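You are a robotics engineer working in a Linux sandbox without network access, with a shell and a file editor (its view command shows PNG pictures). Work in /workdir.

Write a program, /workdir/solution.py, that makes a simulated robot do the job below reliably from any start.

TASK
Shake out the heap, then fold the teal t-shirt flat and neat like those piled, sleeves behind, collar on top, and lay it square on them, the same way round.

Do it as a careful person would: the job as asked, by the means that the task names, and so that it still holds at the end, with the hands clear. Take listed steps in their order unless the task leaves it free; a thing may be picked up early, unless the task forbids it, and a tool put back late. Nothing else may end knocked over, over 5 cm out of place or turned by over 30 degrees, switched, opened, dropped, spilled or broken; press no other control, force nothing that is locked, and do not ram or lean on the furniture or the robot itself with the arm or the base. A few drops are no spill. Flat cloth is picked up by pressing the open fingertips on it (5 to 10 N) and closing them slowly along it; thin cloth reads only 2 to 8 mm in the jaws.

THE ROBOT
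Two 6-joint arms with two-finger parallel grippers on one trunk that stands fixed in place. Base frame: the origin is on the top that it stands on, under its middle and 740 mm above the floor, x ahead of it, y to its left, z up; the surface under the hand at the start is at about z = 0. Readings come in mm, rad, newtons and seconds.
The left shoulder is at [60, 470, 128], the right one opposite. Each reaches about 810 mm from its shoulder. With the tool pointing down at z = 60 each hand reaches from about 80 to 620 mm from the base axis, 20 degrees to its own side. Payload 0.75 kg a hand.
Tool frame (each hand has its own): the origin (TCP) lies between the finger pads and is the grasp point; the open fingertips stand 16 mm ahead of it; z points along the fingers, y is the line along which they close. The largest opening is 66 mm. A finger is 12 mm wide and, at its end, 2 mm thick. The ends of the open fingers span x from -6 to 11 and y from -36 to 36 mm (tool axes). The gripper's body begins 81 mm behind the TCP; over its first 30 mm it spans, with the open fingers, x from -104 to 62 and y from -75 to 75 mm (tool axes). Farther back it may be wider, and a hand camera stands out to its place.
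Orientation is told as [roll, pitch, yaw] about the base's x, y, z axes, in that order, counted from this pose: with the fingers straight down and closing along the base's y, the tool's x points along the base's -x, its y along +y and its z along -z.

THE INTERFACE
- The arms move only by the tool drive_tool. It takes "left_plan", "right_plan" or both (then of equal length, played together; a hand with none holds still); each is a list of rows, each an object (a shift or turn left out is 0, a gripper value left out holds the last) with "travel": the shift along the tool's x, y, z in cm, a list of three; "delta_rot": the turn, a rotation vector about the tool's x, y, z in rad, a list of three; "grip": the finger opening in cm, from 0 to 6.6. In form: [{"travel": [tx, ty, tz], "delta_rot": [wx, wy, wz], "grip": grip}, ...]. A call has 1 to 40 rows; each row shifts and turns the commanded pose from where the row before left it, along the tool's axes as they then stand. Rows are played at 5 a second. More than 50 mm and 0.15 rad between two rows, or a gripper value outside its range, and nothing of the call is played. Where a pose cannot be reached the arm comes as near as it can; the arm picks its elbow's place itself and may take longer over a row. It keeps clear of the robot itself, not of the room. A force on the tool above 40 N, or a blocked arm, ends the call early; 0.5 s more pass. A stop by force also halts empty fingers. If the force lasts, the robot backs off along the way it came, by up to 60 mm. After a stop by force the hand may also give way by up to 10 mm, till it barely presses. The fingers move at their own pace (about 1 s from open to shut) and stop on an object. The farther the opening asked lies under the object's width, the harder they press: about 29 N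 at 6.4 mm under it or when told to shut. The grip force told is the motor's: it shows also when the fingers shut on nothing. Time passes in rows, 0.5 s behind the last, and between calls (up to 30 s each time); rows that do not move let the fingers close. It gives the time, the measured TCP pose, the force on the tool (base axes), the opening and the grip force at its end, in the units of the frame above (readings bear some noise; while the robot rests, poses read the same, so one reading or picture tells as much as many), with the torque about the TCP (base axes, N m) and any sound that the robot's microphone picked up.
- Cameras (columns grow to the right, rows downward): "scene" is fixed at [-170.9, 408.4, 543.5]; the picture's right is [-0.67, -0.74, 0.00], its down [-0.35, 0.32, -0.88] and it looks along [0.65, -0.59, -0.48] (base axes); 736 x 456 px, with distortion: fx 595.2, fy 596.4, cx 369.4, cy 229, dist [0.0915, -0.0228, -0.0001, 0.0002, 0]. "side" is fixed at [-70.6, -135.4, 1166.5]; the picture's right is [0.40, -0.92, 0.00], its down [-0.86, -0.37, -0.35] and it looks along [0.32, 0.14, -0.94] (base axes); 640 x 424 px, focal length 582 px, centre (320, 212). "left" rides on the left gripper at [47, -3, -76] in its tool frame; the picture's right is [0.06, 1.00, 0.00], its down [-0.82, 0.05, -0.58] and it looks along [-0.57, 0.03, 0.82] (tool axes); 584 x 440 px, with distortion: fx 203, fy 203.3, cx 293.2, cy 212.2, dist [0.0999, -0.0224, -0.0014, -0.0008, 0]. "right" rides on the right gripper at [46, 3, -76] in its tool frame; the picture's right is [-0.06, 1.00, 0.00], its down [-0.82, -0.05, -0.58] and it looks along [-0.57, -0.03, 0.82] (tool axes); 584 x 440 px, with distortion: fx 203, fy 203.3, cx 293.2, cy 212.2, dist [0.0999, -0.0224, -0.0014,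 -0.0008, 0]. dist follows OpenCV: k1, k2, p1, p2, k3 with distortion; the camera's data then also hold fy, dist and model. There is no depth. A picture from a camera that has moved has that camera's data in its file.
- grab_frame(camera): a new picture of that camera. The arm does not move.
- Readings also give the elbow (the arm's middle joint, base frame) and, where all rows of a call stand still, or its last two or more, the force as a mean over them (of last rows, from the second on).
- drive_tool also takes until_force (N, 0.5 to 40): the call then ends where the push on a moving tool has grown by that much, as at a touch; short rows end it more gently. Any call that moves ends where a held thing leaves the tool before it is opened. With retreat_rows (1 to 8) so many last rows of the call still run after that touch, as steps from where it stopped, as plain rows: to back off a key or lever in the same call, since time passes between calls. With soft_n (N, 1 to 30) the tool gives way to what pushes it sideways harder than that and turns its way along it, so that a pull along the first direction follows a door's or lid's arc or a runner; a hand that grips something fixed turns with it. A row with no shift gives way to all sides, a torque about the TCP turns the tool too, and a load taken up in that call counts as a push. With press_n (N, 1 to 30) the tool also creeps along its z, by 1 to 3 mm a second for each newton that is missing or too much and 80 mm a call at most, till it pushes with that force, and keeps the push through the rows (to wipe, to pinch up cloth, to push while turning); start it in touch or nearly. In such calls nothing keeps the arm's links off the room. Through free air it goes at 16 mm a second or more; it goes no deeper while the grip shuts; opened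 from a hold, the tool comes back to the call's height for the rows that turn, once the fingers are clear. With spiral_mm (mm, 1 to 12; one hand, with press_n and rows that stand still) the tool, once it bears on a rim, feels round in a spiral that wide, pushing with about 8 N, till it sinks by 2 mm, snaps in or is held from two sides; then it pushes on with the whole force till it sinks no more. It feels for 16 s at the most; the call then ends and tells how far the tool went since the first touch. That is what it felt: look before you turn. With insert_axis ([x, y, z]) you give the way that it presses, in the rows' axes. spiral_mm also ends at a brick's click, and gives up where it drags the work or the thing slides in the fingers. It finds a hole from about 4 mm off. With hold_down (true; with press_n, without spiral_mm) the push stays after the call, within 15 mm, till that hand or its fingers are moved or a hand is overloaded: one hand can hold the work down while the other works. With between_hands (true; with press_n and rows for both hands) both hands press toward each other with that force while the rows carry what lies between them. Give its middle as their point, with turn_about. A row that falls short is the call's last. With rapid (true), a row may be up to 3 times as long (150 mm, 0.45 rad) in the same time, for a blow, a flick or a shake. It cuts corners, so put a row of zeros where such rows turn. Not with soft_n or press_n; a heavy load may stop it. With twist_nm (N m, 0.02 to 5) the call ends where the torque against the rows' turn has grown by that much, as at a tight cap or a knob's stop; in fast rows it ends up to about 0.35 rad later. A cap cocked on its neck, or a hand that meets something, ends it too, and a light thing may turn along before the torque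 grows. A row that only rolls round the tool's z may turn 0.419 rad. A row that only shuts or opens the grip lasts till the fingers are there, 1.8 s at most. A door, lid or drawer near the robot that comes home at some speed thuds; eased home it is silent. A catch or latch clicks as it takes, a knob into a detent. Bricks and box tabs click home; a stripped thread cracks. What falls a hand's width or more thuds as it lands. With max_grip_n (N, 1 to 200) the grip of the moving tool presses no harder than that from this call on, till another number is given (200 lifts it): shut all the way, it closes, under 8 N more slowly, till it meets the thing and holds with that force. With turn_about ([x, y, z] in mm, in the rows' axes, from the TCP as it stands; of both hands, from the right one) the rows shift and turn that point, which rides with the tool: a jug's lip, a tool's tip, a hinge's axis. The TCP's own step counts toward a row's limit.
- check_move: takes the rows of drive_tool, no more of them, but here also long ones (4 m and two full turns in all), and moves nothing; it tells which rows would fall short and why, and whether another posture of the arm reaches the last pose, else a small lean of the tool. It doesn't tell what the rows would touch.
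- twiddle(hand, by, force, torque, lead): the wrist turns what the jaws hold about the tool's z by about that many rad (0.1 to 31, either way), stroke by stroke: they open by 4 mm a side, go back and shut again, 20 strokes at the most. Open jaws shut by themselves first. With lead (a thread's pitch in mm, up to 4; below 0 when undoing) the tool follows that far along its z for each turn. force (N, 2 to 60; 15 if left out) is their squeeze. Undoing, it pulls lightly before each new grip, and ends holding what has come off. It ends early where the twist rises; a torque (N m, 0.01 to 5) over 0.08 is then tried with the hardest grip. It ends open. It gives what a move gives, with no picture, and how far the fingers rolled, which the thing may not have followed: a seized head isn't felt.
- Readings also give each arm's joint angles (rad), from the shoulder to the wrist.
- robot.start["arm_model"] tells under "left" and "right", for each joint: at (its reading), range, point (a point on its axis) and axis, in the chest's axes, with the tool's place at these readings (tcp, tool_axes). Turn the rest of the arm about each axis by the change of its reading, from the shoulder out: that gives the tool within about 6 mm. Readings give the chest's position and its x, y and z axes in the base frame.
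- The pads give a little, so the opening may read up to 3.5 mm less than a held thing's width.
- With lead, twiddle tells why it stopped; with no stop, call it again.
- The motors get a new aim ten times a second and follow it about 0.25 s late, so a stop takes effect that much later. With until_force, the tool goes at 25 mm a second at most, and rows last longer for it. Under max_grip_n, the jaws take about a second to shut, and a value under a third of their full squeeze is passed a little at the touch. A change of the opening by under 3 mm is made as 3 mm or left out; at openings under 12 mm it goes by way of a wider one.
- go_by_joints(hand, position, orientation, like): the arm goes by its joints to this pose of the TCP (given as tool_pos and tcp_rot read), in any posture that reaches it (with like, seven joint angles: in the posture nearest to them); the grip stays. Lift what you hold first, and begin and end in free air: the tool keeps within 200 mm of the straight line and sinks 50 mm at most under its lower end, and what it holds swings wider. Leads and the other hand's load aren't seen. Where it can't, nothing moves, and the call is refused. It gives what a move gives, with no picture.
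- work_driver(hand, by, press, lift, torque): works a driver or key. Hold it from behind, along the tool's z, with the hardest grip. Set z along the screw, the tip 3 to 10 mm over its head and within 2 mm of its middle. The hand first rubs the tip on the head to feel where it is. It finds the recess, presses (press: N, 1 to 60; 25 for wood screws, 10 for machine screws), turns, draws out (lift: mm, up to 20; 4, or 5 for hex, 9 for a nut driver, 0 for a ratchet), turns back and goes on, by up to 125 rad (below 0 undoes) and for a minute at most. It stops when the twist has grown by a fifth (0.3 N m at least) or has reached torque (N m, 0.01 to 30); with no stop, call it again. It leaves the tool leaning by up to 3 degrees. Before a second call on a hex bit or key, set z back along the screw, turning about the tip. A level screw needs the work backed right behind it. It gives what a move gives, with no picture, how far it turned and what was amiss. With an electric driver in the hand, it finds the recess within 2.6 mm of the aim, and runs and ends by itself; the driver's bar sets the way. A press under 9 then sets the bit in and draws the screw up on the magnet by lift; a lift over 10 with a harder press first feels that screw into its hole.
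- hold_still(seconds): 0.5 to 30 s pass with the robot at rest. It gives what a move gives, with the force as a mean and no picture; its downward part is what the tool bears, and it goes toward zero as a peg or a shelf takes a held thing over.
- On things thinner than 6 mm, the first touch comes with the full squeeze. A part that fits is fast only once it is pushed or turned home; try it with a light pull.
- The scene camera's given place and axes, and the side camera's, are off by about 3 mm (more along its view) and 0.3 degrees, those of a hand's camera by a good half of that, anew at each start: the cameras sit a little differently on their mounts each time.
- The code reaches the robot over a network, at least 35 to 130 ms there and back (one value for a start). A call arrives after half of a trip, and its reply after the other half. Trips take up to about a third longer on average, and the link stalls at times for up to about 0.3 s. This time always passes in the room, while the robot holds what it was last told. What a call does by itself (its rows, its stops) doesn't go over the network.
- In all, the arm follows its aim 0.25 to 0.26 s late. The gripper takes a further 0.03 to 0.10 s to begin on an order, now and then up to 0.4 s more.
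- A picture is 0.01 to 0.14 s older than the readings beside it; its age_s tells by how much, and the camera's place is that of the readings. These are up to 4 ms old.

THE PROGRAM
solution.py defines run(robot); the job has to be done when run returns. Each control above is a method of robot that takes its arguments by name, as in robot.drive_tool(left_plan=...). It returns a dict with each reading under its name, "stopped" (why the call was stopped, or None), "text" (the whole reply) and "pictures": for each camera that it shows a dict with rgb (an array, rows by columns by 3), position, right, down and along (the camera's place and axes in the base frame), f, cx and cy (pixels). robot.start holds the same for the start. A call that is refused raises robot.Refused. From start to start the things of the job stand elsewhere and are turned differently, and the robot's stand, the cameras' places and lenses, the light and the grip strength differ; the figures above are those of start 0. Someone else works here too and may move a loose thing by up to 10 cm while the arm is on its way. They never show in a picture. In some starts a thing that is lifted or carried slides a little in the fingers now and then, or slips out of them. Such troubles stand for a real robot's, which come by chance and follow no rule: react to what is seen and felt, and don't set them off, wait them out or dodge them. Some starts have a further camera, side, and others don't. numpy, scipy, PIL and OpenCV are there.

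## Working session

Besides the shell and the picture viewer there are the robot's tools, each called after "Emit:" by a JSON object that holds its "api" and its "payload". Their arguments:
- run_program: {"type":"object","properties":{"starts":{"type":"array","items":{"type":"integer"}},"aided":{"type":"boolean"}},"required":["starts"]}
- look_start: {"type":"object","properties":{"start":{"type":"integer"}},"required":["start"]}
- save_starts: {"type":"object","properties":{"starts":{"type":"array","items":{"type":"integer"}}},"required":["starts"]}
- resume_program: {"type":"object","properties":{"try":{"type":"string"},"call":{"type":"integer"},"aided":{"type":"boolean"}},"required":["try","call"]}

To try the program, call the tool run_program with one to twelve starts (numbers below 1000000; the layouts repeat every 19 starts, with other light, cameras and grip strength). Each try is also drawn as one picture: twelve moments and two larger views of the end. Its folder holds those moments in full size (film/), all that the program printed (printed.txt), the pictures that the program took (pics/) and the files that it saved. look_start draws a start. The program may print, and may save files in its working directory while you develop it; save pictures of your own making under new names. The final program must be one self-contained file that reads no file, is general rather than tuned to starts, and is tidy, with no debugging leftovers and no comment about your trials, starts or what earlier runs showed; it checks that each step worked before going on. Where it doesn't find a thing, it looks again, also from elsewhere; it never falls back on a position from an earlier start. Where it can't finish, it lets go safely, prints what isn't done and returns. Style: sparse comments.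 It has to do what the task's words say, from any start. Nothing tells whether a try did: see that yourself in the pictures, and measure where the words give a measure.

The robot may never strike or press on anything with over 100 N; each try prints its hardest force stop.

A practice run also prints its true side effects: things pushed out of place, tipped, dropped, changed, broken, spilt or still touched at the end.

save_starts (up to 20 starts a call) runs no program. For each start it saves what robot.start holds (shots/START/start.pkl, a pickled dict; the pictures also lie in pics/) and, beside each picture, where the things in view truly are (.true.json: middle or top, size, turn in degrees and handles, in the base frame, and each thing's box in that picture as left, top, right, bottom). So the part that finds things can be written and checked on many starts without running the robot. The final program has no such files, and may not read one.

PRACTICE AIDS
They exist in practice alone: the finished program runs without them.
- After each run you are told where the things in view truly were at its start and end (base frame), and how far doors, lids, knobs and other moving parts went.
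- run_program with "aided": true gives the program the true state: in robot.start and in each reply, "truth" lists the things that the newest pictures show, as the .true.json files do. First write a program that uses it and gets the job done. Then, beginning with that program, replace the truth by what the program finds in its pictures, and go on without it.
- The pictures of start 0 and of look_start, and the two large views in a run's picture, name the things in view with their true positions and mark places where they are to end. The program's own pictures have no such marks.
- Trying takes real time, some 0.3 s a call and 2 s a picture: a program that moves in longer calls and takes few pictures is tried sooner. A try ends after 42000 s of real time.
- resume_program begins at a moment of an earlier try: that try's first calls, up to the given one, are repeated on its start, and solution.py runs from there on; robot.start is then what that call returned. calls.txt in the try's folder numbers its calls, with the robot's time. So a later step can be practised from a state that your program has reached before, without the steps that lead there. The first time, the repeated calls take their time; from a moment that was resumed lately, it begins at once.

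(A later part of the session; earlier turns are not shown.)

```bash
cd /workdir; sed -n 1,330p src/job.py
```

```text
LEANS = grid((-0.9, 0.9), (-0.9, 0.9), (13, 13))


class Grasp:
    """A wish to pinch the cloth at place, closing along a direction; spin is how the hand is to turn afterwards."""

    def __init__(self, place, closing, lean=UPRIGHT, opening=45.0, spin=0.0, leeway=0.6):
        self.place, self.closing, self.lean = place, closing, lean
        self.opening, self.spin, self.leeway = opening, spin, leeway


class Job:
    def __init__(self, robot):
        self.mover = Mover(robot)
        self.go = self.mover.go
        self.arms = self.left, self.right = self.mover.arms
        self.eyes = Eyes(self.mover)
        self.pile = self.sight = self.station = None
        self.twist, self.lays = {}, 0

    # Looking

    def survey(self):
        views = self.eyes.calibrate()
        views += self.find_pile(views)
        self.table = depth_inside(table_top(views))
        self.sight = Sight(views, 4.0, self.pile)
        self.plan_station()

    def arm_for(self, *points):
        """The arm that reaches all these points most easily."""
        return min(self.arms, key=lambda arm: max(self.effort(arm, point) for point in points))

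    def effort(self, arm, point):
        """Grows from zero where a point on the table is far, behind the mast or close to the arm's base."""
        distance = arm.distance(point)
        past_mast = abs(perp(heading(arm.azimuth(point))) @ arm.shoulder[:2])
        behind = max(95 - past_mast, 0) * (distance > arm.distance((0, 0)) - 10)
        return 0.05 * abs(distance - 400) + max(distance - 590, 0) + 4 * behind + 2 * max(160 - distance, 0)

    def find_pile(self, views):
        """Find the pile among the flowers in views, else look round for it. Returns the further views."""
        taken = []
        for spot in [None, (450, 200), (450, -250), (-100, 280), (-100, -280), (350, 520), (350, -520)]:
            if spot:
                views = self.eyes.look(spot, [self.arm_for(spot)])
                taken += views
            guesses = []
            for guess in (place for view in views for place in flowers(view, 42.0)):
                if all(norm(guess - other) > 70 for other in guesses):
                    guesses.append(guess)
            for guess in sorted(guesses, key=lambda guess: fit_pile(views, at(guess, 42.0))[1])[:2]:
                close = self.view_closely(guess)
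                taken += close
                flower = locate_flower(close, at(guess, 42.0))
                if flower is not None:
                    pile, cost = fit_pile(close, flower)
                    if cost < 22 and 190 < pile.length < 260 and 150 < pile.width < 215:
                        self.pile = pile
                        return taken
        raise Setback("the pile is not found")

    def view_closely(self, centre):
        arm = self.arm_for(centre)
        other = self.right if arm is self.left else self.left
        if norm(other.tip[:2] - centre) < 400:
            self.rest([other])
        return [view for back, swing in ((130, 0.3), (20, -0.25))
                for view in self.eyes.look(centre, [arm], 290.0, back, swing)]

    def pile_moved(self, sight):
        plain = morph(self.pile.footprint(), cv2.MORPH_ERODE, 14) & ~near(self.pile.flower, 75)
        return area(sight.wood & plain) > 400

    def observe(self, centre=None, height=3.0):
        """Look at the shirt until all of its outline has been seen."""
        if centre is None:
            centre = self.sight.points.mean(0) if len(self.sight.points) else self.station.place((200, 0))
        views = []
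        for back, swing in ((200, 0.0), (260, 0.4), (170, -0.3)):
            views += self.eyes.look(centre, back=back, swing=swing)
            self.sight = Sight(views, height, self.pile)
            if self.pile_moved(self.sight):
                self.find_pile(views)
                self.plan_station()
                self.sight = Sight(views, height, self.pile)
            if len(self.sight.points):
                centre = self.sight.points.mean(0)
                rim = (self.sight.depth < -6) & (self.sight.depth > -16) & (self.table > 0) & self.open_top()
                if area(morph(rim & ~self.sight.seen, cv2.MORPH_OPEN, 2)) < 150:
                    break
        if not len(self.sight.points):
            raise Setback("the shirt is not seen")
        return self.sight

    def open_top(self):
        """The map without the pile and the robot's feet."""
        taken = self.pile.footprint() | near((0, 0), 54)
        for arm in self.arms:
            x, y = arm.shoulder[:2]
            taken |= near((x, y), 105) | (abs(MAP_X - x + 140) < 110) & (abs(MAP_Y - y) < 55)
        return ~taken

    def plan_station(self):
        """Choose where the shirt is to be spread: clear of all things, and within reach for every fold."""
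        room = np.minimum(depth_inside(self.open_top()), depth_inside(~self.pile.footprint()) - 8)
        body = np.r_[SHIRT_OUTLINE, grid((50, 370), (-110, 110), (7, 5)), grid((-12, 20), (-172, 172), (2, 2))]

        def frame(x):
            return Frame(x[:2], x[2] / 300)

        def lying(x):
            points = frame(x).place(body)
            edge, top, free = sample(self.table, points), body[:, 0] > 365, sample(room, points).min()
            overhang = max(10 - edge[top].min(), 0)
            return (3 * max(6 - free, 0) + 0.2 * max(30 - free, 0) + max(20 - edge[~top].min(), 0)
                    + 0.3 * overhang + 0.7 * max(overhang - 55, 0))

        def cost(x):
            return lying(x) + self.awkwardness(frame(x))

        guesses = [(x, y, 300 * angle) for angle in np.arange(-0.9, 0.91, 0.15)
                   for x, y in sorted(grid((20, 160), (-150, 150), (8, 13)), key=lambda p: lying((*p, 300 * angle)))[:16]]
        first = np.array(min(guesses, key=cost))
        best = minimize(cost, first, method="Nelder-Mead",
                        options=dict(initial_simplex=first + 15 * np.eye(4, 3), maxfev=120, xatol=1, fatol=0.2))
        self.station = frame(best.x)

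    def awkwardness(self, frame):
        """How hard it is for the arms to lay and fold a shirt that lies in frame."""
        cost = 0.0
        for (s, half, z), inward, forward, toe in (((-6, 160, 20), 0.42, 0.42, 0.7), ((4, 75, 3), 0.5, 0, 0)):
            poses = {}
            for arm in self.arms:
                tip = at(frame.place((s, half * arm.side)), z)
                lean = forward * frame.along - arm.side * inward * frame.across
                poses[arm] = tip, arm.axes_for(tip, frame.angle - arm.side * (np.pi / 2 + toe), lean)
                cost += 0.3 * max(arm.distance(tip) - 540, 0) + 0.3 * max(240 - arm.distance(tip), 0)
            cost += 2 * max(18 - self.mover.clearance(poses), 0)
        for arm in self.arms:
            cost += 0.4 * max(arm.distance(frame.place((424, 143 * arm.side))) - arm.reach(460) + 10, 0)
            cost += 0.1 * max(arm.distance(frame.place((360, 70 * arm.side))) - 600, 0)
            sleeve = frame.place([(330, 230 * arm.side), (330, -40 * arm.side)])
            cost += 0.1 * min(max(self.effort(a, point) for point in sleeve) for a in self.arms)
        return cost

    # Handling

    def rest(self, arms):
        self.go({arm: [dict(tip=at(arm.tip, max(arm.tip[2], 140)))] for arm in arms})
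        self.mover.travel({arm: dict(tip=arm.home, yaw=0.0, lean=UPRIGHT) for arm in arms})

    def floor_at(self, place):
        inside = abs(self.pile.coords(place)) < (self.pile.length / 2 + 10, self.pile.width / 2 + 10)
        return self.pile.height if inside.all() else 0.0

    def room_for(self, arm, tip, axes, opening, others):
        """The least gap from a hand at that pose to the robot, the table and the pile."""
        body = arm.balls(tip, axes)[1:]
        fingers = np.c_[tip + np.outer((1, -1), axes[:, 1]) * opening / 2, (2, 2)]
        return min(self.mover.clearance({arm: (tip, axes), **others}), (body[1:, 2] - body[1:, 3]).min(),
                   self.pile.gap(body if tip[2] > 20 else np.r_[body, fingers]) - 3)

    def unease(self, arm, tip, yaw, lean):
        """Above zero where a pose strains the arm or brings it close to the robot, the table or the pile."""
        axes = arm.axes_for(tip, yaw, lean)
        body, wrist = arm.balls(tip, axes), arm.elbow_and_wrist(tip, axes)[1]
        room = min(gap(body, arm.fixed), (body[2:, 2] - body[2:, 3]).min(), self.pile.gap(body[2:]))
        return max(14 - room, 0) + 100 * max(arm.strain(tip, axes), 0) + 0.3 * max(120 - arm.distance(wrist), 0)

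    def eased(self, paths):
        """The paths with each hand leaning as near to what is asked as its arm easily can."""
        result = {}
        for arm, path in paths.items():
            state, last, result[arm] = dict(tip=arm.tip, yaw=arm.yaw, lean=arm.lean), UPRIGHT, []
            for step in path:
                state.update({key: step[key] for key in state if key in step})
                costs = np.linalg.norm(LEANS, axis=1) + 0.7 * np.linalg.norm(LEANS - last, axis=1)
                least = np.inf
                for k in np.argsort(costs):
                    if costs[k] >= least:
                        break
                    cost = costs[k] + 0.1 * self.unease(arm, state["tip"], state["yaw"], state["lean"] + LEANS[k])
                    if cost < least:
                        least, last = cost, LEANS[k]
                result[arm].append(dict(step, lean=state["lean"] + last))
        return result

    def carry(self, paths, **options):
        """Move the hands that hold cloth, and check that they still do."""
        self.go(self.eased(paths), **options)
        self.check_hold(paths)

    def plan_grasps(self, grasps):
        """For each grasp the yaw and lean that keep the hand clear and its fingertips level; and the cost of all."""
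        poses, plans, total = {}, {}, 0.0
        for arm, grasp in grasps.items():
            tip, middle = at(grasp.place, self.floor_at(grasp.place)), arm.azimuth(grasp.place) - grasp.spin / 2
            options = []
            for swerve, tilt in grid((-grasp.leeway, grasp.leeway), (-0.5, 0.5), (7, 5)):
                for offset in wrap(bearing(grasp.closing) + swerve - middle + np.array([np.pi, -np.pi]) / 2):
                    if abs(offset) + abs(grasp.spin) / 2 > 2.8:
                        continue
                    yaw = middle + offset
                    lean = grasp.lean + tilt * heading(yaw)
                    axes = arm.axes_for(tip, yaw, lean)
                    room = self.room_for(arm, tip, axes, grasp.opening, poses)
                    cost = (25 * abs(swerve) + 30 * abs(tilt) + 6 * abs(offset) + 100 * abs(axes[2, 1])
                            + 3 * max(14 - room, 0) + 200 * (room < 2) + 500 * max(arm.strain(tip, axes), 0))
                    options.append((cost, dict(yaw=yaw, lean=lean, grip=grasp.opening), axes))
            if not options:
                return None, np.inf
            cost, plans[arm], axes = min(options, key=lambda option: option[0])
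            poses[arm], total = (tip, axes), total + cost
        return plans, total

    def pinch(self, grasps):
        """Press the open fingers on the cloth and shut them, a little farther in if they stay empty."""
        plans, cost = self.plan_grasps(grasps)
        if cost > 200:
            raise Setback("no room for a hand")
        goals = {arm: dict(tip=arm.home, yaw=0.0, lean=UPRIGHT) for arm in self.arms}
        goals.update({arm: dict(plans[arm], tip=at(grasp.place, self.floor_at(grasp.place) + 135))
                      for arm, grasp in grasps.items()})
        self.mover.travel(goals)
        bared = Sight(self.eyes.glance(list(grasps)), 4.0).wood & (self.sight.depth > 14)
        if area(bared) > 3500 or any(area(bared & near(grasp.place, 60)) > 700 for grasp in grasps.values()):
            raise Setback("the shirt has been moved")
        for attempt in range(3):
            empty = [arm for arm in grasps if not arm.holds()]
            if not empty:
                return
            if attempt:
                self.go({arm: [dict(plans[arm], tip=at(arm.tip, self.floor_at(arm.tip[:2]) + 60))] for arm in empty})
            self.press_and_shut({arm: self.sight.inward(grasps[arm].place, 7 * attempt) for arm in empty}, 9 + 2 * attempt)
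        self.check_hold(grasps)

    def press_and_shut(self, spots, force):
        self.go({arm: [dict(tip=at(spot, self.floor_at(spot) + 40), speed=170)] for arm, spot in spots.items()})
        self.mover.settle(spots)
        touch, sink, give = {}, {}, {}
        for arm, spot in spots.items():
            if norm(arm.true_tip()[:2] - spot) > 30:
                raise Setback("a hand does not get to its place")
            axes = arm.axes_for(at(spot, 0), arm.yaw, arm.lean)
            sink[arm] = arm.grip / 2 * abs(axes[2, 1])
            # The arm gives way the more, the farther it reaches.
            give[arm] = np.clip(3 * (arm.distance(spot) / 400)**2, 1.3, 6)
            touch[arm] = at(spot, self.floor_at(spot) + 6 - 2 * give[arm] + 6 * abs(axes[2, 0]) + sink[arm])
        self.go({arm: [dict(tip=touch[arm], speed=80)] for arm in spots})
        for _ in range(8):
            light = [arm for arm in spots if arm.force[2] < force]
            if not light:
                break
            self.go({arm: [dict(tip=arm.tip - [0, 0, give[arm] * (0.6 if arm.force[2] > force - 2 else 1)])] for arm in light})
        down = [arm for arm in spots if arm.true_tip()[2] < self.floor_at(spots[arm]) + sink[arm] + 17]
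        if not down:
            return
        try:
            self.go({arm: [dict(grip=0, tip=arm.tip - [0, 0, sink[arm]], rows=5), dict(rows=2)] for arm in down})
        except Setback:
            self.go({arm: [dict(rows=3)] for arm in down})

    def check_hold(self, arms):
        if not all(arm.holds() for arm in arms):
            raise Setback("a hand has no cloth")

    def release(self, ways, sweep=25.0, rise=8.0):
        """Open a little and draw each hand off along its way, which flattens the edge that it held."""
        def paths(sweep):
            return {arm: [dict(grip=28)] + self.eased({arm: [dict(tip=arm.tip + at(way * sweep, rise), speed=90),
                                                             dict(tip=arm.tip + at(way * sweep, 110))]})[arm]
                    for arm, way in ways.items()}

        try:
            self.go(paths(sweep))
        except NoWay:
            self.go(paths(0.0))

    def spin_between(self, a, b, angle):
        """The turn that brings a line with a on its left and b on its right to lie across angle."""
        return wrap(angle - bearing(perp(b - a)))

    def take_pair(self, grasps):
        """Pinch with both hands; returns the frame between them, whose left is the left hand."""
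        a, b = (grasps[arm].place for arm in self.arms)
        bar = Frame((a + b) / 2, bearing(perp(b - a)))
        self.pinch(grasps)
        self.twist = {arm: round((arm.yaw - bar.angle - np.pi / 2) / np.pi) * np.pi + np.pi / 2 for arm in self.arms}
        return bar

    def abreast(self, frame, half, points, inward=0.5, forward=0.0, toe=0.0):
        """Paths for both hands, side by side across frame, through points of distance and height."""
        return {arm: [dict(tip=at(frame.place((s, arm.side * half)), z),
                           yaw=frame.angle + self.twist[arm] - arm.side * toe,
                           lean=forward * frame.along - arm.side * inward * frame.across) for s, z in points]
                for arm in self.arms}

    def swing_to(self, bar, half, goal, goal_half, heights):
        """Paths that turn and carry the line between the hands from bar to goal."""
        count = 1 + int(abs(goal.angle - bar.angle) / 0.4)
        paths = {arm: [] for arm in self.arms}
        for t in np.arange(1, count + 1) / count:
            frame = Frame(bar.origin + t * (goal.origin - bar.origin), bar.angle + t * (goal.angle - bar.angle))
            for arm, (step,) in self.abreast(frame, half + t * (goal_half - half), [(0, np.interp(t, (0, 1), heights))]).items():
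                paths[arm].append(dict(step, lean=arm.lean + t * (step["lean"] - arm.lean)))
        return paths

    def within_reach(self, frame, far, half, height):
        """The greatest distance along frame, up to far, at which both hands can be held at that height."""
        while far > 100 and any(arm.distance(frame.place((far, half * arm.side))) > arm.reach(height) for arm in self.arms):
            far -= 5
        return far

    def roomy(self, distance, half):
        """The station, turned straighter if a hand held high at that distance would be too near its shoulder."""
        frames = [Frame(self.station.origin, share * self.station.angle) for share in np.linspace(1, 0, 21)]
        return next((frame for frame in frames
                     if all(arm.distance(frame.place((distance, half * arm.side))) > 215 for arm in self.arms)), frames[-1])

    def shake_out(self, bar, halves, height):
        """Lift the held cloth to the station, stretch it and shake it. Returns the hands' frame and half distance."""
        held = norm(self.left.tip - self.right.tip) / 2
        frame = self.roomy(270, halves[-1])
        middle = Frame(frame.place((220, 0)), frame.angle)
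        lift = {arm: [dict(tip=at(arm.tip, 130))] for arm in self.arms}
        self.carry(chain(lift, self.swing_to(bar, held, middle, min(halves[0], max(held, 125)), (220, height))))
        for half in halves:
```

```bash
cd /workdir; sed -n 330,600p src/job.py; cat src/dbg.py; cat seq.py fv.py dv.py ed.py
```

```text
        for half in halves:
            self.carry(self.abreast(middle, half, [(0, height)]), speed=120)
            lack = half - norm(self.left.true_tip() - self.right.true_tip()) / 2
            if lack > 6:
                half -= lack + 3
                break
        shakes = [(55, height - 15), (-55, height - 15), (55, height - 15), (0, height)]
        self.carry(self.abreast(middle, half, shakes), speed=600, rapid=True)
        return middle, half

    def pair_cost(self, a, b):
        """How hard it is to pinch a with the left hand and b with the right."""
        crossing = abs(wrap(bearing(a - b) - np.pi / 2))
        return self.effort(self.left, a) + self.effort(self.right, b) + 400 * max(crossing - 1.75, 0) + 10 * crossing

    def pinchable(self, point):
        return sample(self.table, point) > 5 and min(norm(point) - 85, *(arm.distance(point) - 125 for arm in self.arms)) > 0

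    # Spreading

    def spread(self):
        """Take the cloth by its two farthest ends, shake it and lay its lower part out."""
        points = self.sight.points[(sample(self.table, self.sight.points) > 12)]
        ends = []
        for angle in np.arange(0, 2 * np.pi, np.pi / 18):
            end = extreme(points, heading(angle), 3)
            if self.pinchable(end) and all(norm(end - other) > 12 for other in ends):
                ends.append(end)
        pairs = [(a, b) for a in ends for b in ends if norm(a - b) > 130 and self.pair_cost(a, b) < 260]
        pairs.sort(key=lambda pair: 0.3 * self.pair_cost(*pair) - norm(pair[0] - pair[1]))
        for a, b in pairs[:10]:
            line, spin = unit(a - b), self.spin_between(a, b, self.station.angle)
            grasps = {arm: Grasp(end - arm.side * 8 * line, perp(line), -arm.side * 0.3 * line, spin=spin)
                      for arm, end in zip(self.arms, (a, b))}
            if self.plan_grasps(grasps)[1] < 150:
                break
        else:
            return self.pull_out()
        middle, half = self.shake_out(self.take_pair(grasps), (150, 175, 190, 203, 214), 440)
        half = min(half, 200 if abs(self.station.angle) < 0.35 else 180)
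        frame = self.roomy(300, half)
        far = self.within_reach(frame, 370, half, 410)
        slope = [(s, 410 - far + s) for s in np.linspace(far, 70, 4)]
        self.carry(self.abreast(frame, half, [((far + 220) / 2, 435)] + slope + [(65, 70)]), speed=220)
        self.go({arm: [dict(grip=45), dict(tip=arm.tip + [0, 0, 90])] for arm in self.arms})

    def pull_out(self):
        """With one hand, draw the cloth by an end to where both hands reach it."""
        points = self.sight.points[::7]
        points = points[(sample(self.sight.depth, points) < 14) & [self.pinchable(point) for point in points]]
        if not len(points):
            raise Setback("the shirt is out of reach")
        middle = self.sight.points.mean(0)
        end = max(points, key=lambda p: norm(p - middle) - 2 * self.effort(self.arm_for(p), p))
        arm = self.arm_for(end)
        self.pinch({arm: Grasp(end, perp(end - middle), leeway=1.5)})
        self.lay_from(arm)

    def lay_from(self, arm):
        """Lay the cloth that hangs from one hand in a line across the station."""
        line = [at(self.station.place((170, v * arm.side)), z) for v, z in ((-130, 470), (-110, 370), (20, 190), (130, 65))]
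        self.go({arm: [dict(tip=at(arm.tip, max(arm.tip[2], 250)))]})
        self.go({arm: arm.route(line[0], yaw=arm.azimuth(line[0]), lean=UPRIGHT) + [dict(tip=tip) for tip in line[1:]]})
        self.go({arm: [dict(grip=45), dict(tip=arm.tip + [0, 0, 90])]})

    def find_hem(self, left_toward=None):
        """Grasps on the hem's two corners if it shows, else None."""
        frame, misfit = min(hems(self.sight), key=lambda hem: hem[1])
        if misfit > 7.5:
            return None
        coords = frame.coords(self.sight.points[sample(self.table, self.sight.points) > 4])
        corners = []
        for side in (1, -1):
            way = unit((1, -side))
            corner = extreme(coords[np.linalg.norm(coords - (0, 154 * side), axis=1) < 70], -way, 3)
            corners.append(Grasp(frame.place(corner + 6 * way), heading(frame.angle + bearing(way))))
        a, b = (corner.place for corner in corners)
        swap = self.pair_cost(b, a) < self.pair_cost(a, b) if left_toward is None else (b - a) @ left_toward > 0
        return dict(zip(self.arms, corners[::-1] if swap else corners))

    def lay_flat(self, hem, frame, far=424.0):
        """Take the hem's corners, shake the shirt and lay it out in frame, its collar at far."""
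        for grasp in hem.values():
            grasp.spin = self.spin_between(hem[self.left].place, hem[self.right].place, (self.station.angle + frame.angle) / 2)
        middle, half = self.shake_out(self.take_pair(hem), (146,), 485)
        far = self.within_reach(frame, far, half, 450)
        self.carry(chain(self.swing_to(middle, half, Frame(frame.place((far, 0)), frame.angle), half, (485, 450)),
                         self.abreast(frame, half, [(min(far, 400), 380), (min(far, 330), 290)]),
                         self.abreast(frame, half, [(184, 150)], 0.45, 0.3, 0.2),
                         self.abreast(frame, half, [(72, 60), (30, 24), (20, 15)], 0.42, 0.42, 0.7)), speed=220)
        self.release({arm: unit(arm.side * frame.across - frame.along) for arm in self.arms}, 22, 18)

    def turn_over(self, hem):
        """Set the hem down lengthwise and take it again with the hands exchanged."""
        away = -np.sign(self.pile.origin[1])
        clear = depth_inside(~self.pile.footprint())
        frames = [Frame((280, away * y), away * np.pi / 2) for y in range(0, 121, 20)]
        frame = max(frames, key=lambda frame: min(sample(clear, frame.place(grid((0, 0), (-160, 160)))).min(), 45))
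        self.lay_flat(hem, frame, 190)
        self.observe(frame.place((80, 0)))
        hem = self.find_hem(-frame.across)
        if not hem:
            raise Setback("the hem is not seen")
        self.lay_flat(hem, self.station)

    def shirt_frame(self):
        """Where the shirt lies if it is spread flat, else None."""
        middle = self.sight.points.mean(0)
        guesses = [Frame(middle - 215 * heading(angle), angle) for angle in self.station.angle + np.array([-0.3, 0, 0.3])]
        frame, _ = fit_outline(self.sight.depth, BODY_OUTLINE[BODY_OUTLINE[:, 0] < 240], guesses)
        body = self.on_table(frame, BODY_OUTLINE)
        missing = -sample(self.sight.depth, frame.place(body)) > np.where(body[:, 0] < 240, 16, 32)
        sleeves = sample(self.sight.depth, frame.place(grid((285, 330), (-174, 174), (2, 2))))
        flat = missing.sum() < 2 and sleeves.min() > -3
        return frame if flat and norm(frame.origin - self.station.origin) < 50 else None

    def on_table(self, frame, coords):
        return coords[sample(self.table, frame.place(coords)) > 8]

    # Folding

    def fold_over(self, start, end, arc, drop):
        """Pinch the cloth's edge at start and lay it over on end."""
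        arm, way = self.arm_for(start, end), unit(end - start)
        self.pinch({arm: Grasp(start, way, spin=wrap(arm.azimuth(start) - arm.azimuth(end)))})
        self.carry({arm: [dict(tip=at(start + (end - start) * (1 - np.cos(np.pi * t)) / 2,
                                      4 + drop * t + arc * np.sin(np.pi * t * 0.9999)**0.8), lean=-0.5 * t * way)
                          for t in np.arange(1, 7) / 6]}, speed=160)
        self.release({arm: way})

    def look_along(self, frame):
        return frame.coords(self.observe(frame.place((220, 0)), 5.0).points)

    def fold_side(self, frame, side):
        """Fold a side on to the back: first by its sleeve, then by whatever still sticks out."""
        half = self.pile.width / 2 + 2
        coords = frame.coords(self.sight.points)
        edge = side * borders(coords, 306, 324)[int(side > 0)] - 8
        self.fold_over(frame.place((315, side * edge)), frame.place((315, side * (2 * half + 20 - edge))), 95, 14)
        for _ in range(3):
            coords = self.look_along(frame) * (1, side)
            out = coords[coords[:, 1] > half + 15]
            if len(out) < 15:
                return
            if out[:, 0].min() < 110:
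                start, end = extreme(out, (-0.6, 1)) + (5, -7), np.array([10, 2 * half - 140])
            else:
                start = extreme(out, (0, 1)) - (0, 6)
                end = np.array([start[0], min(2 * half + 10 - start[1], start[1] - 50)])
            self.fold_over(frame.place(start * (1, side)), frame.place(end * (1, side)), 0.4 * abs(end[1] - start[1]), 12)
        raise Setback("a side is not folded")

    def fold_sides(self, frame):
        """Fold both sides with their sleeves on to the back; returns the frame of the strip."""
        self.fold_side(frame, 1)
        frame, _ = fit_outline(self.sight.depth, BODY_OUTLINE[(BODY_OUTLINE < (240, 30)).all(1)], [frame])
        self.fold_side(frame, -1)
        coords = frame.coords(self.sight.points)
        low, high = (frame.place((s, borders(coords, s - 50, s + 50).mean())) for s in (80, 330))
        strip = Frame(low, bearing(high - low))
        hem = borders(strip.coords(self.sight.points)[:, ::-1], -70, 70)[0]
        return Frame(strip.place((hem, 0)), strip.angle)

    def fold_half(self, strip):
        """Fold the hem up to the collar; returns the packet's frame, from the middle of its fold to the collar."""
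        coords = strip.coords(self.sight.points)
        edges = borders(coords, 15, 50)
        grips = {arm: edges[int(arm.side > 0)] - 24 * arm.side for arm in self.arms}
        spots = {arm: strip.place((borders(coords[:, ::-1], v - 9, v + 9)[0] + 4, v)) for arm, v in grips.items()}
        self.take_pair({arm: Grasp(spot, strip.along, -0.5 * arm.side * strip.across, leeway=0.3)
                        for arm, spot in spots.items()})
        half = (grips[self.left] - grips[self.right]) / 2
        collar = SHIRT_LENGTH - 20
        while collar > 300 and (sample(self.table, strip.place((collar, 0))) < 25 or
                                any(arm.distance(strip.place((collar - 48, half * arm.side))) > 650 for arm in self.arms)):
            collar -= 5
        top = collar - 242
        self.carry(self.abreast(strip, half, [(10 + 0.2 * top, 75), (0.6 * top, 140), (top, 165)]), speed=170)
        coords = strip.coords(Sight(self.eyes.glance(self.arms), 4.0, self.pile).points)
        coords = coords[(abs(coords[:, 1]) < 130) & (coords[:, 0] > collar - 120)]
        if len(coords) > 500 and abs(coords[:, 0].max() - collar) < 45:
            collar = np.mean([extreme(coords[coords[:, 1] * side > 20], (1, 0))[0] + 2 for side in (1, -1)])
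            strip = Frame(strip.place((0, np.clip(borders(coords, collar - 85, collar - 35).mean(), -20, 20))), strip.angle)
        end = collar - (2 * (self.pile.length + 4) - 428) - 20
        self.carry(chain(self.abreast(strip, half, [(end - 115, 155), (end - 50, 100)], 0.5, -0.15),
                         self.abreast(strip, half, [(end - 12, 50), (end, 28)], 0.5, -0.3)), speed=170)
        self.release({arm: strip.along for arm in self.arms})
        coords = strip.coords(self.observe(strip.place((collar - 110, 0)), 12.0).points)
        fold = borders(coords[:, ::-1], -50, 50)[0]
        low, high = (strip.place((fold + s, borders(coords, fold + s - 25, fold + s + 25).mean())) for s in (40, 150))
        angle = (bearing(high - low) + strip.angle) / 2
        return Frame(low - 40 * heading(angle), angle)

    def stack(self, packet):
        """Lift the packet by its fold and lay it face up on the pile."""
        pile = self.pile
        end = pile.length / 2 - 18
        spot = packet.place((4, 0))
        arm = self.arm_for(spot, pile.place((end, 0)), pile.place((-end, 0)))
        drift = arm.azimuth(pile.place((end, 0))) - arm.azimuth(spot)
        spin = drift + wrap(pile.angle - packet.angle - drift)
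        self.pinch({arm: Grasp(spot, packet.along, spin=spin - drift, leeway=0.0)})
        self.carry({arm: [dict(tip=at(packet.place((s, 0)), z)) for s, z in self.lift]}, speed=150)
        path = [dict(tip=at(pile.place((end + s, 0)), pile.height + z), lean=-k * pile.along) for s, z, k in self.descent]
        self.carry({arm: arm.route(path[0]["tip"], yaw=arm.yaw + spin, lean=UPRIGHT) + [dict(rows=3)]}, speed=150)
        self.carry({arm: path[1:]}, speed=120)
        self.release({arm: pile.along}, 30)

    lift = [(25, 80), (80, 160), (130, 300)]
    descent = [(-250, 260, 0), (-250, 185, 0), (-200, 175, 0), (-130, 140, 0.1), (-70, 90, 0.3), (-25, 40, 0.6), (0, 16, 0.6)]

    def recover(self):
        """After a setback, put down what is still held and get the hands up."""
        holding = [arm for arm in self.arms if arm.holds() and arm.tip[2] > 120]
        free = [arm for arm in self.arms if arm not in holding]
        if free:
            self.go({arm: [dict(grip=40), dict(tip=at(arm.tip, max(arm.tip[2], 140)))] for arm in free})
        if len(holding) == 1:
            self.rest(free)
            self.lay_from(holding[0])
        elif holding:
            self.go({arm: [dict(tip=at(arm.tip, 70)), dict(grip=45), dict(tip=at(arm.tip, 160))] for arm in holding})

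    def advance(self):
        """Look at the shirt and do what comes next. True once it lies folded on the pile."""
        self.observe()
        frame, hem = self.shirt_frame(), self.find_hem()
        face_up = area(self.sight.white & self.sight.cloth) > 1000
        if frame and not face_up:
            self.lays = 0
            self.stack(self.fold_half(self.fold_sides(frame)))
            self.view_closely(self.pile.origin)
            return True
        self.lays += 1
        if hem and face_up and area(self.sight.cloth) > 100000 and self.station.coords(hem[self.left].place)[0] < 120:
            self.lays = 1
            self.turn_over(hem)
        elif hem and self.lays < 3:
            self.lay_flat(hem, self.station)
        else:
            self.lays = 0
            self.spread()
        return False


def chain(*paths):
    return {arm: [step for path in paths for step in path[arm]] for arm in paths[0]}


def run(robot):
    job = Job(robot)
    job.survey()
    for _ in range(ROUNDS):
        try:
            if job.advance():
                break
        except Setback as setback:
            print(setback)
            job.recover()
    job.rest(job.arms)


ROUNDS = 6


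import time, pickle, traceback, functools
T0=time.time();N=[0]
np.set_printoptions(precision=1,suppress=True,linewidth=250)
def log(*a):
    with open('log.txt','a') as f: print(*a,file=f)
def _fmt(x):
    if isinstance(x,Pile): return f'Pile({x.origin},{np.degrees(x.angle):.1f},{x.length:.0f}x{x.width:.0f}x{x.height:.0f},fl {x.flower})'
    if isinstance(x,Frame): return f'Frame({x.origin},{np.degrees(x.angle):.1f})'
    if isinstance(x,Grasp): return f'G({x.place},{np.degrees(bearing(x.closing)):.0f},sp {x.spin:.1f})'
    if isinstance(x,Arm): return x.name
    if isinstance(x,dict): return '{'+', '.join(f'{_fmt(k)}:{_fmt(v)}' for k,v in x.items())+'}'
    if isinstance(x,(list,tuple)): return '['+', '.join(_fmt(v) for v in x[:4])+']' if not(len(x) and isinstance(x[0],View)) else f'{len(x)} views'
    if isinstance(x,float): return f'{x:.2f}'
    return str(x) if not isinstance(x,Sight) else f'Sight({area(x.cloth):.0f},white {area(x.white&x.cloth):.0f})'
def _pack(views): return [dict(v.__dict__,rgb=cv2.imencode('.jpg',v.rgb[...,::-1],[1,97,cv2.IMWRITE_JPEG_SAMPLING_FACTOR,cv2.IMWRITE_JPEG_SAMPLING_FACTOR_444])[1]) for v in views]
def dump(tag,views,job,**k):
    N[0]+=1;log('  dump',N[0],tag,'calls',CALLS[0])
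    pickle.dump(dict(views=_pack(views),pile=job.pile and job.pile.__dict__,station=job.station and job.station.__dict__,**k),open(f'{N[0]:02d}_{tag}.pkl','wb'))
def save_state(job):
    pickle.dump(dict(arms=[(a.errors,a.mount) for a in job.arms],atlas=[x.astype(np.float16) for x in job.eyes.atlas],table=job.table>0,pile=job.pile.__dict__,station=job.station.__dict__),open('state.pkl','wb'))
def _wrap(cls,name,after=None):
    f=getattr(cls,name)
    @functools.wraps(f)
    def g(self,*a,**k):
        log(f'> {name} call {CALLS[0]}',_fmt(a)[:230]) if name not in('plan_grasps','find_hem','shirt_frame') else 0
        try: r=f(self,*a,**k)
        except Setback as e:
            if not getattr(e,'said',0): log('  SETBACK',name,e);e.said=1
            raise
        if r is not None: log(f'< {name}',_fmt(r)[:230])
        if after: after(self,r)
        return r
    setattr(cls,name,g)
def _surveyed(j,r):
    log('pile',_fmt(j.pile),'station',_fmt(j.station),*[(np.degrees(a.errors[:6]),a.errors[6:]) for a in j.arms]);dump('survey',j.sight.views,j,height=4.);save_state(j)
_wrap(Job,'survey',_surveyed)
_wrap(Job,'observe',lambda j,r:dump('look',r.views,j,height=r.height))
_wrap(Job,'view_closely',lambda j,r:dump('close',r,j,height=30.))
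for _n in 'spread pull_out lay_from find_hem lay_flat turn_over shirt_frame fold_over fold_side fold_sides fold_half stack recover pinch plan_grasps'.split(): _wrap(Job,_n)
_si=Sight.__init__
def _si2(self,views,height,pile=None): _si(self,views,height,pile);self.height=height
Sight.__init__=_si2
_reg=register
def register(*a,**k):
    r=_reg(*a,**k);REG.append(f'{len(r[1])}({norm(r[0][:3])*1000:.0f},{norm(r[0][3:]):.1f})' if r else '-');return r
REG=[];CALLS=[0]
class Spy:
    def __init__(s,r): s.r=r;s.start=r.start;s.Refused=r.Refused;s.job=None
    def grab_frame(s,**k): CALLS[0]+=1;return s.r.grab_frame(**k)
    def __getattr__(s,n): return getattr(s.r,n)
    def drive_tool(s,**k): CALLS[0]+=1;return s.r.drive_tool(**k)
_go=Mover.go
def _go2(self,paths,*a,**k):
    if REG: log('  reg',*REG);REG.clear()
    try: return _go(self,paths,*a,**k)
    finally:
        r=self.reply
        log(f"  go {CALLS[0]} t{r['time']:.0f} real {time.time()-T0:.0f} {(r['stopped'] or '')[:90]}",*[f"| {a.name[0]} {a.tip.round()} e {(a.true_tip()-a.tip).round()} F {a.force.round()} o {a.opening}" for a in paths])
Mover.go=_go2
def print(*a,file=None,_p=print):
    if file: _p(*a,file=file)
    else: _p(*a);log('PRINT',*a)
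_run=run
def run(robot):
    import os;log('cwd',os.getcwd())
    try: (globals().get('experiment') or _run)(Spy(robot))
    except Exception: log(traceback.format_exc());raise

_vc=Job.view_closely
_st=Job.stack
def _stack(self,packet):
    _st(self,packet)
    c=self.pile.origin;a=self.arm_for(c)
    dump('final',[v for back,swing in ((130,.3),(20,-.25),(40,.3),(130,-.25)) for v in self.eyes.look(c,[a],250.,back,swing)],self,height=50.)
Job.stack=_stack
"""one row per try: all looks, small.  seq.py RUN zoom starts..."""
from dv import *
from multiprocessing import Pool
run,z=sys.argv[1],float(sys.argv[2]);N=int(os.environ.get('N',9));F=int(os.environ.get('F',1));fit=int(os.environ.get('FIT',290))
def one(f):
    return draw(f,z,fit=fit) if f else np.zeros((4,4,3),np.uint8)
fs=[]
for s in sys.argv[3:]:
    g=sorted(glob.glob(f'runs/{run}_start{s}/*_look.pkl'));g=g[F:F+N] if F>=0 else g[-N:];fs+=g+[None]*(N-len(g))
sheet(Pool(2).map(one,fs),N)
"""fold sequence in the shirt's frame.  fv.py zoom cols run..."""
from dv import *
import re
from multiprocessing import Pool
z=float(sys.argv[1]);cols=int(sys.argv[2])
def nums(t): return [float(x) for x in re.findall(r'-?\d+\.?\d*',t)]
def one(a):
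    f,fr,acts=a;d=load(f);m=mosaic([v for v in d['views'] if v.focal[0]<400],d['height'])
    sv=np.stack(np.meshgrid(np.arange(475,-45,-2/z),np.arange(245,-245,-2/z),indexing='ij'),-1)
    im=cv2.remap(m,S.cells(fr.place(sv)).astype(np.float32),None,cv2.INTER_CUBIC)
    px=lambda c:(int((245-c[1])*z/2),int((475-c[0])*z/2))
    for v in (95,-95): cv2.line(im,px((0,v)),px((434,v)),(255,255,0),1)
    for s in (0,434): cv2.line(im,px((s,95)),px((s,-95)),(255,255,0),1)
    for p,q in acts: cv2.arrowedLine(im,px(fr.coords(p)),px(fr.coords(q)),(255,0,0),1,tipLength=.06)
    cv2.putText(im,f[5:-9],(4,14),0,.45,(255,255,255),1);return im
jobs=[]
for r in sys.argv[3:]:
    last=None;fr=None
    for l in open(f'runs/{r}/log.txt'):
        if l.startswith('  dump') and ' look ' in l:
            last=[f'runs/{r}/{int(l.split()[1]):02d}_look.pkl',fr,[]]
            if fr: jobs.append(last)
        if l.startswith('> fold_sides'):
            n=nums(l.split('Frame')[1]);fr=S.Frame(n[:2],np.radians(n[2]));last[1]=fr
            if not jobs or jobs[-1] is not last: jobs.append(last)
        if l.startswith('> fold_over'): n=np.array(nums(l.split('[[')[1]));last[2].append((n[:2],n[2:4]))
        if l.startswith(('> spread','> lay_flat','> stack')): fr=None
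def two(i): return one(jobs[i])
sheet(Pool(2).map(two,range(len(jobs))),cols)
"""dump viewer helpers"""
import pickle,glob,sys,os,importlib.util
import numpy as np,cv2
def lib():
    src=''.join(open(f'/workdir/src/{n}.py').read() for n in ('motion','vision','shapes','job'))
    import types
    m=types.ModuleType('S');exec(compile(src,'S','exec'),m.__dict__);return m
S=lib()
def mk(cls,d):
    if not d: return None
    o=object.__new__(cls);o.__dict__.update(d);return o
def load(f):
    d=pickle.load(open(f,'rb'))
    d['views']=[mk(S.View,dict(v,rgb=np.ascontiguousarray(cv2.imdecode(v['rgb'],1)[...,::-1]))) for v in d['views']]
    d['pile']=mk(S.Pile,d['pile']);d['station']=mk(S.Frame,d['station'])
    return d
def mosaic(views,h,slant=1.3):
    acc=np.zeros(S.MAP_X.shape+(3,));w=np.zeros(S.MAP_X.shape)
    for v in views:
        p=v.plan(h,slant).astype(float)
        k=(p.max(-1)>0)*(0.02+(S.is_teal(p)|v.is_wood(p))*1.0)*(v.focal[0]/v.position[2])**2
        acc+=p*k[...,None];w+=k
    return (acc/np.maximum(w,1e-9)[...,None]).astype(np.uint8)
class Canvas:
    def __init__(s,img,box=(-150,650,-480,480),z=1.0):
        s.z=z;(u0,v0),(u1,v1)=S.cells([(box[1],box[3]),(box[0],box[2])]).astype(int)
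        u0,v0=max(u0,0),max(v0,0);s.o=np.array([u0,v0])
        s.im=cv2.resize(np.ascontiguousarray(img[v0:v1,u0:u1]),None,fx=z,fy=z,interpolation=cv2.INTER_CUBIC);s.sl=(slice(v0,v1),slice(u0,u1))
    def px(s,p): return np.round((S.cells(np.asarray(p)[...,:2])-s.o+.5)*s.z-.5).astype(np.int32)
    def line(s,p,c,closed=True): cv2.polylines(s.im,[s.px(p)],closed,c,1)
    def dot(s,p,c,r=3): cv2.circle(s.im,tuple(int(a) for a in s.px(p)),r,c,-1)
    def mask(s,m,c):
        m=cv2.resize(m[s.sl].astype(np.uint8),s.im.shape[1::-1],interpolation=cv2.INTER_NEAREST)
        cv2.drawContours(s.im,cv2.findContours(m,cv2.RETR_LIST,cv2.CHAIN_APPROX_NONE)[0],-1,c,1)
    def text(s,t,row=0): cv2.putText(s.im,t,(4,14+14*row),0,.45,(255,255,0),1)
def sheet(ims,cols,out='/workdir/v/a.png'):
    h=max(i.shape[0] for i in ims);w=max(i.shape[1] for i in ims)
    ims=[np.pad(i,((0,h-i.shape[0]+2),(0,w-i.shape[1]+2),(0,0))) for i in ims]
    while len(ims)%cols: ims.append(ims[0]*0)
    cv2.imwrite(out,np.vstack([np.hstack(ims[i:i+cols]) for i in range(0,len(ims),cols)])[...,::-1])
def draw(f,z=1.0,box=(-150,650,-480,480),fit=False):
    d=load(f);h=d['height'];c=Canvas(mosaic(d['views'],h),box,z)
    if 'close' not in f:
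        s=S.Sight(d['views'],h,d['pile']);c.mask(s.cloth,(255,0,255))
        if fit and len(s.points):
            m=s.points.mean(0);c=Canvas(mosaic(d['views'],h),(m[0]-fit,m[0]+fit,m[1]-fit,m[1]+fit),z);c.mask(s.cloth,(255,0,255))
    st=os.path.dirname(f)+'/state.pkl'
    if os.path.exists(st) and not fit: c.mask(pickle.load(open(st,'rb'))['table'],(0,0,255))
    if d['pile']: c.line(d['pile'].corners()[[0,2,6,4]],(255,0,0))
    if d['station'] and 'survey' in f: c.line(d['station'].place(S.SHIRT_OUTLINE),(255,255,255))
    c.text(f.split('runs/')[-1][:-4]);return c.im
if __name__=='__main__':
    cols=int(sys.argv[1]);z=float(sys.argv[2]);fit=int(sys.argv[3])
    fs=[f for a in sys.argv[4:] for f in sorted(glob.glob('/workdir/runs/'+a+'*.pkl')) if 'state' not in f]
    sheet([draw(f,z,fit=fit) for f in fs],cols)
class Ed:
    def __init__(s,p): s.p='/workdir/src/'+p+'.py';s.s=open(s.p).read()
    def rep(s,a,b,n=1):
        assert a in s.s,a
        s.s=s.s.replace(a,b,n);s.save()
    def between(s,a,b,new):
        i=s.s.index(a);j=s.s.index(b,i);s.s=s.s[:i]+new+s.s[j:];s.save()
    def save(s): open(s.p,'w').write(s.s)
```

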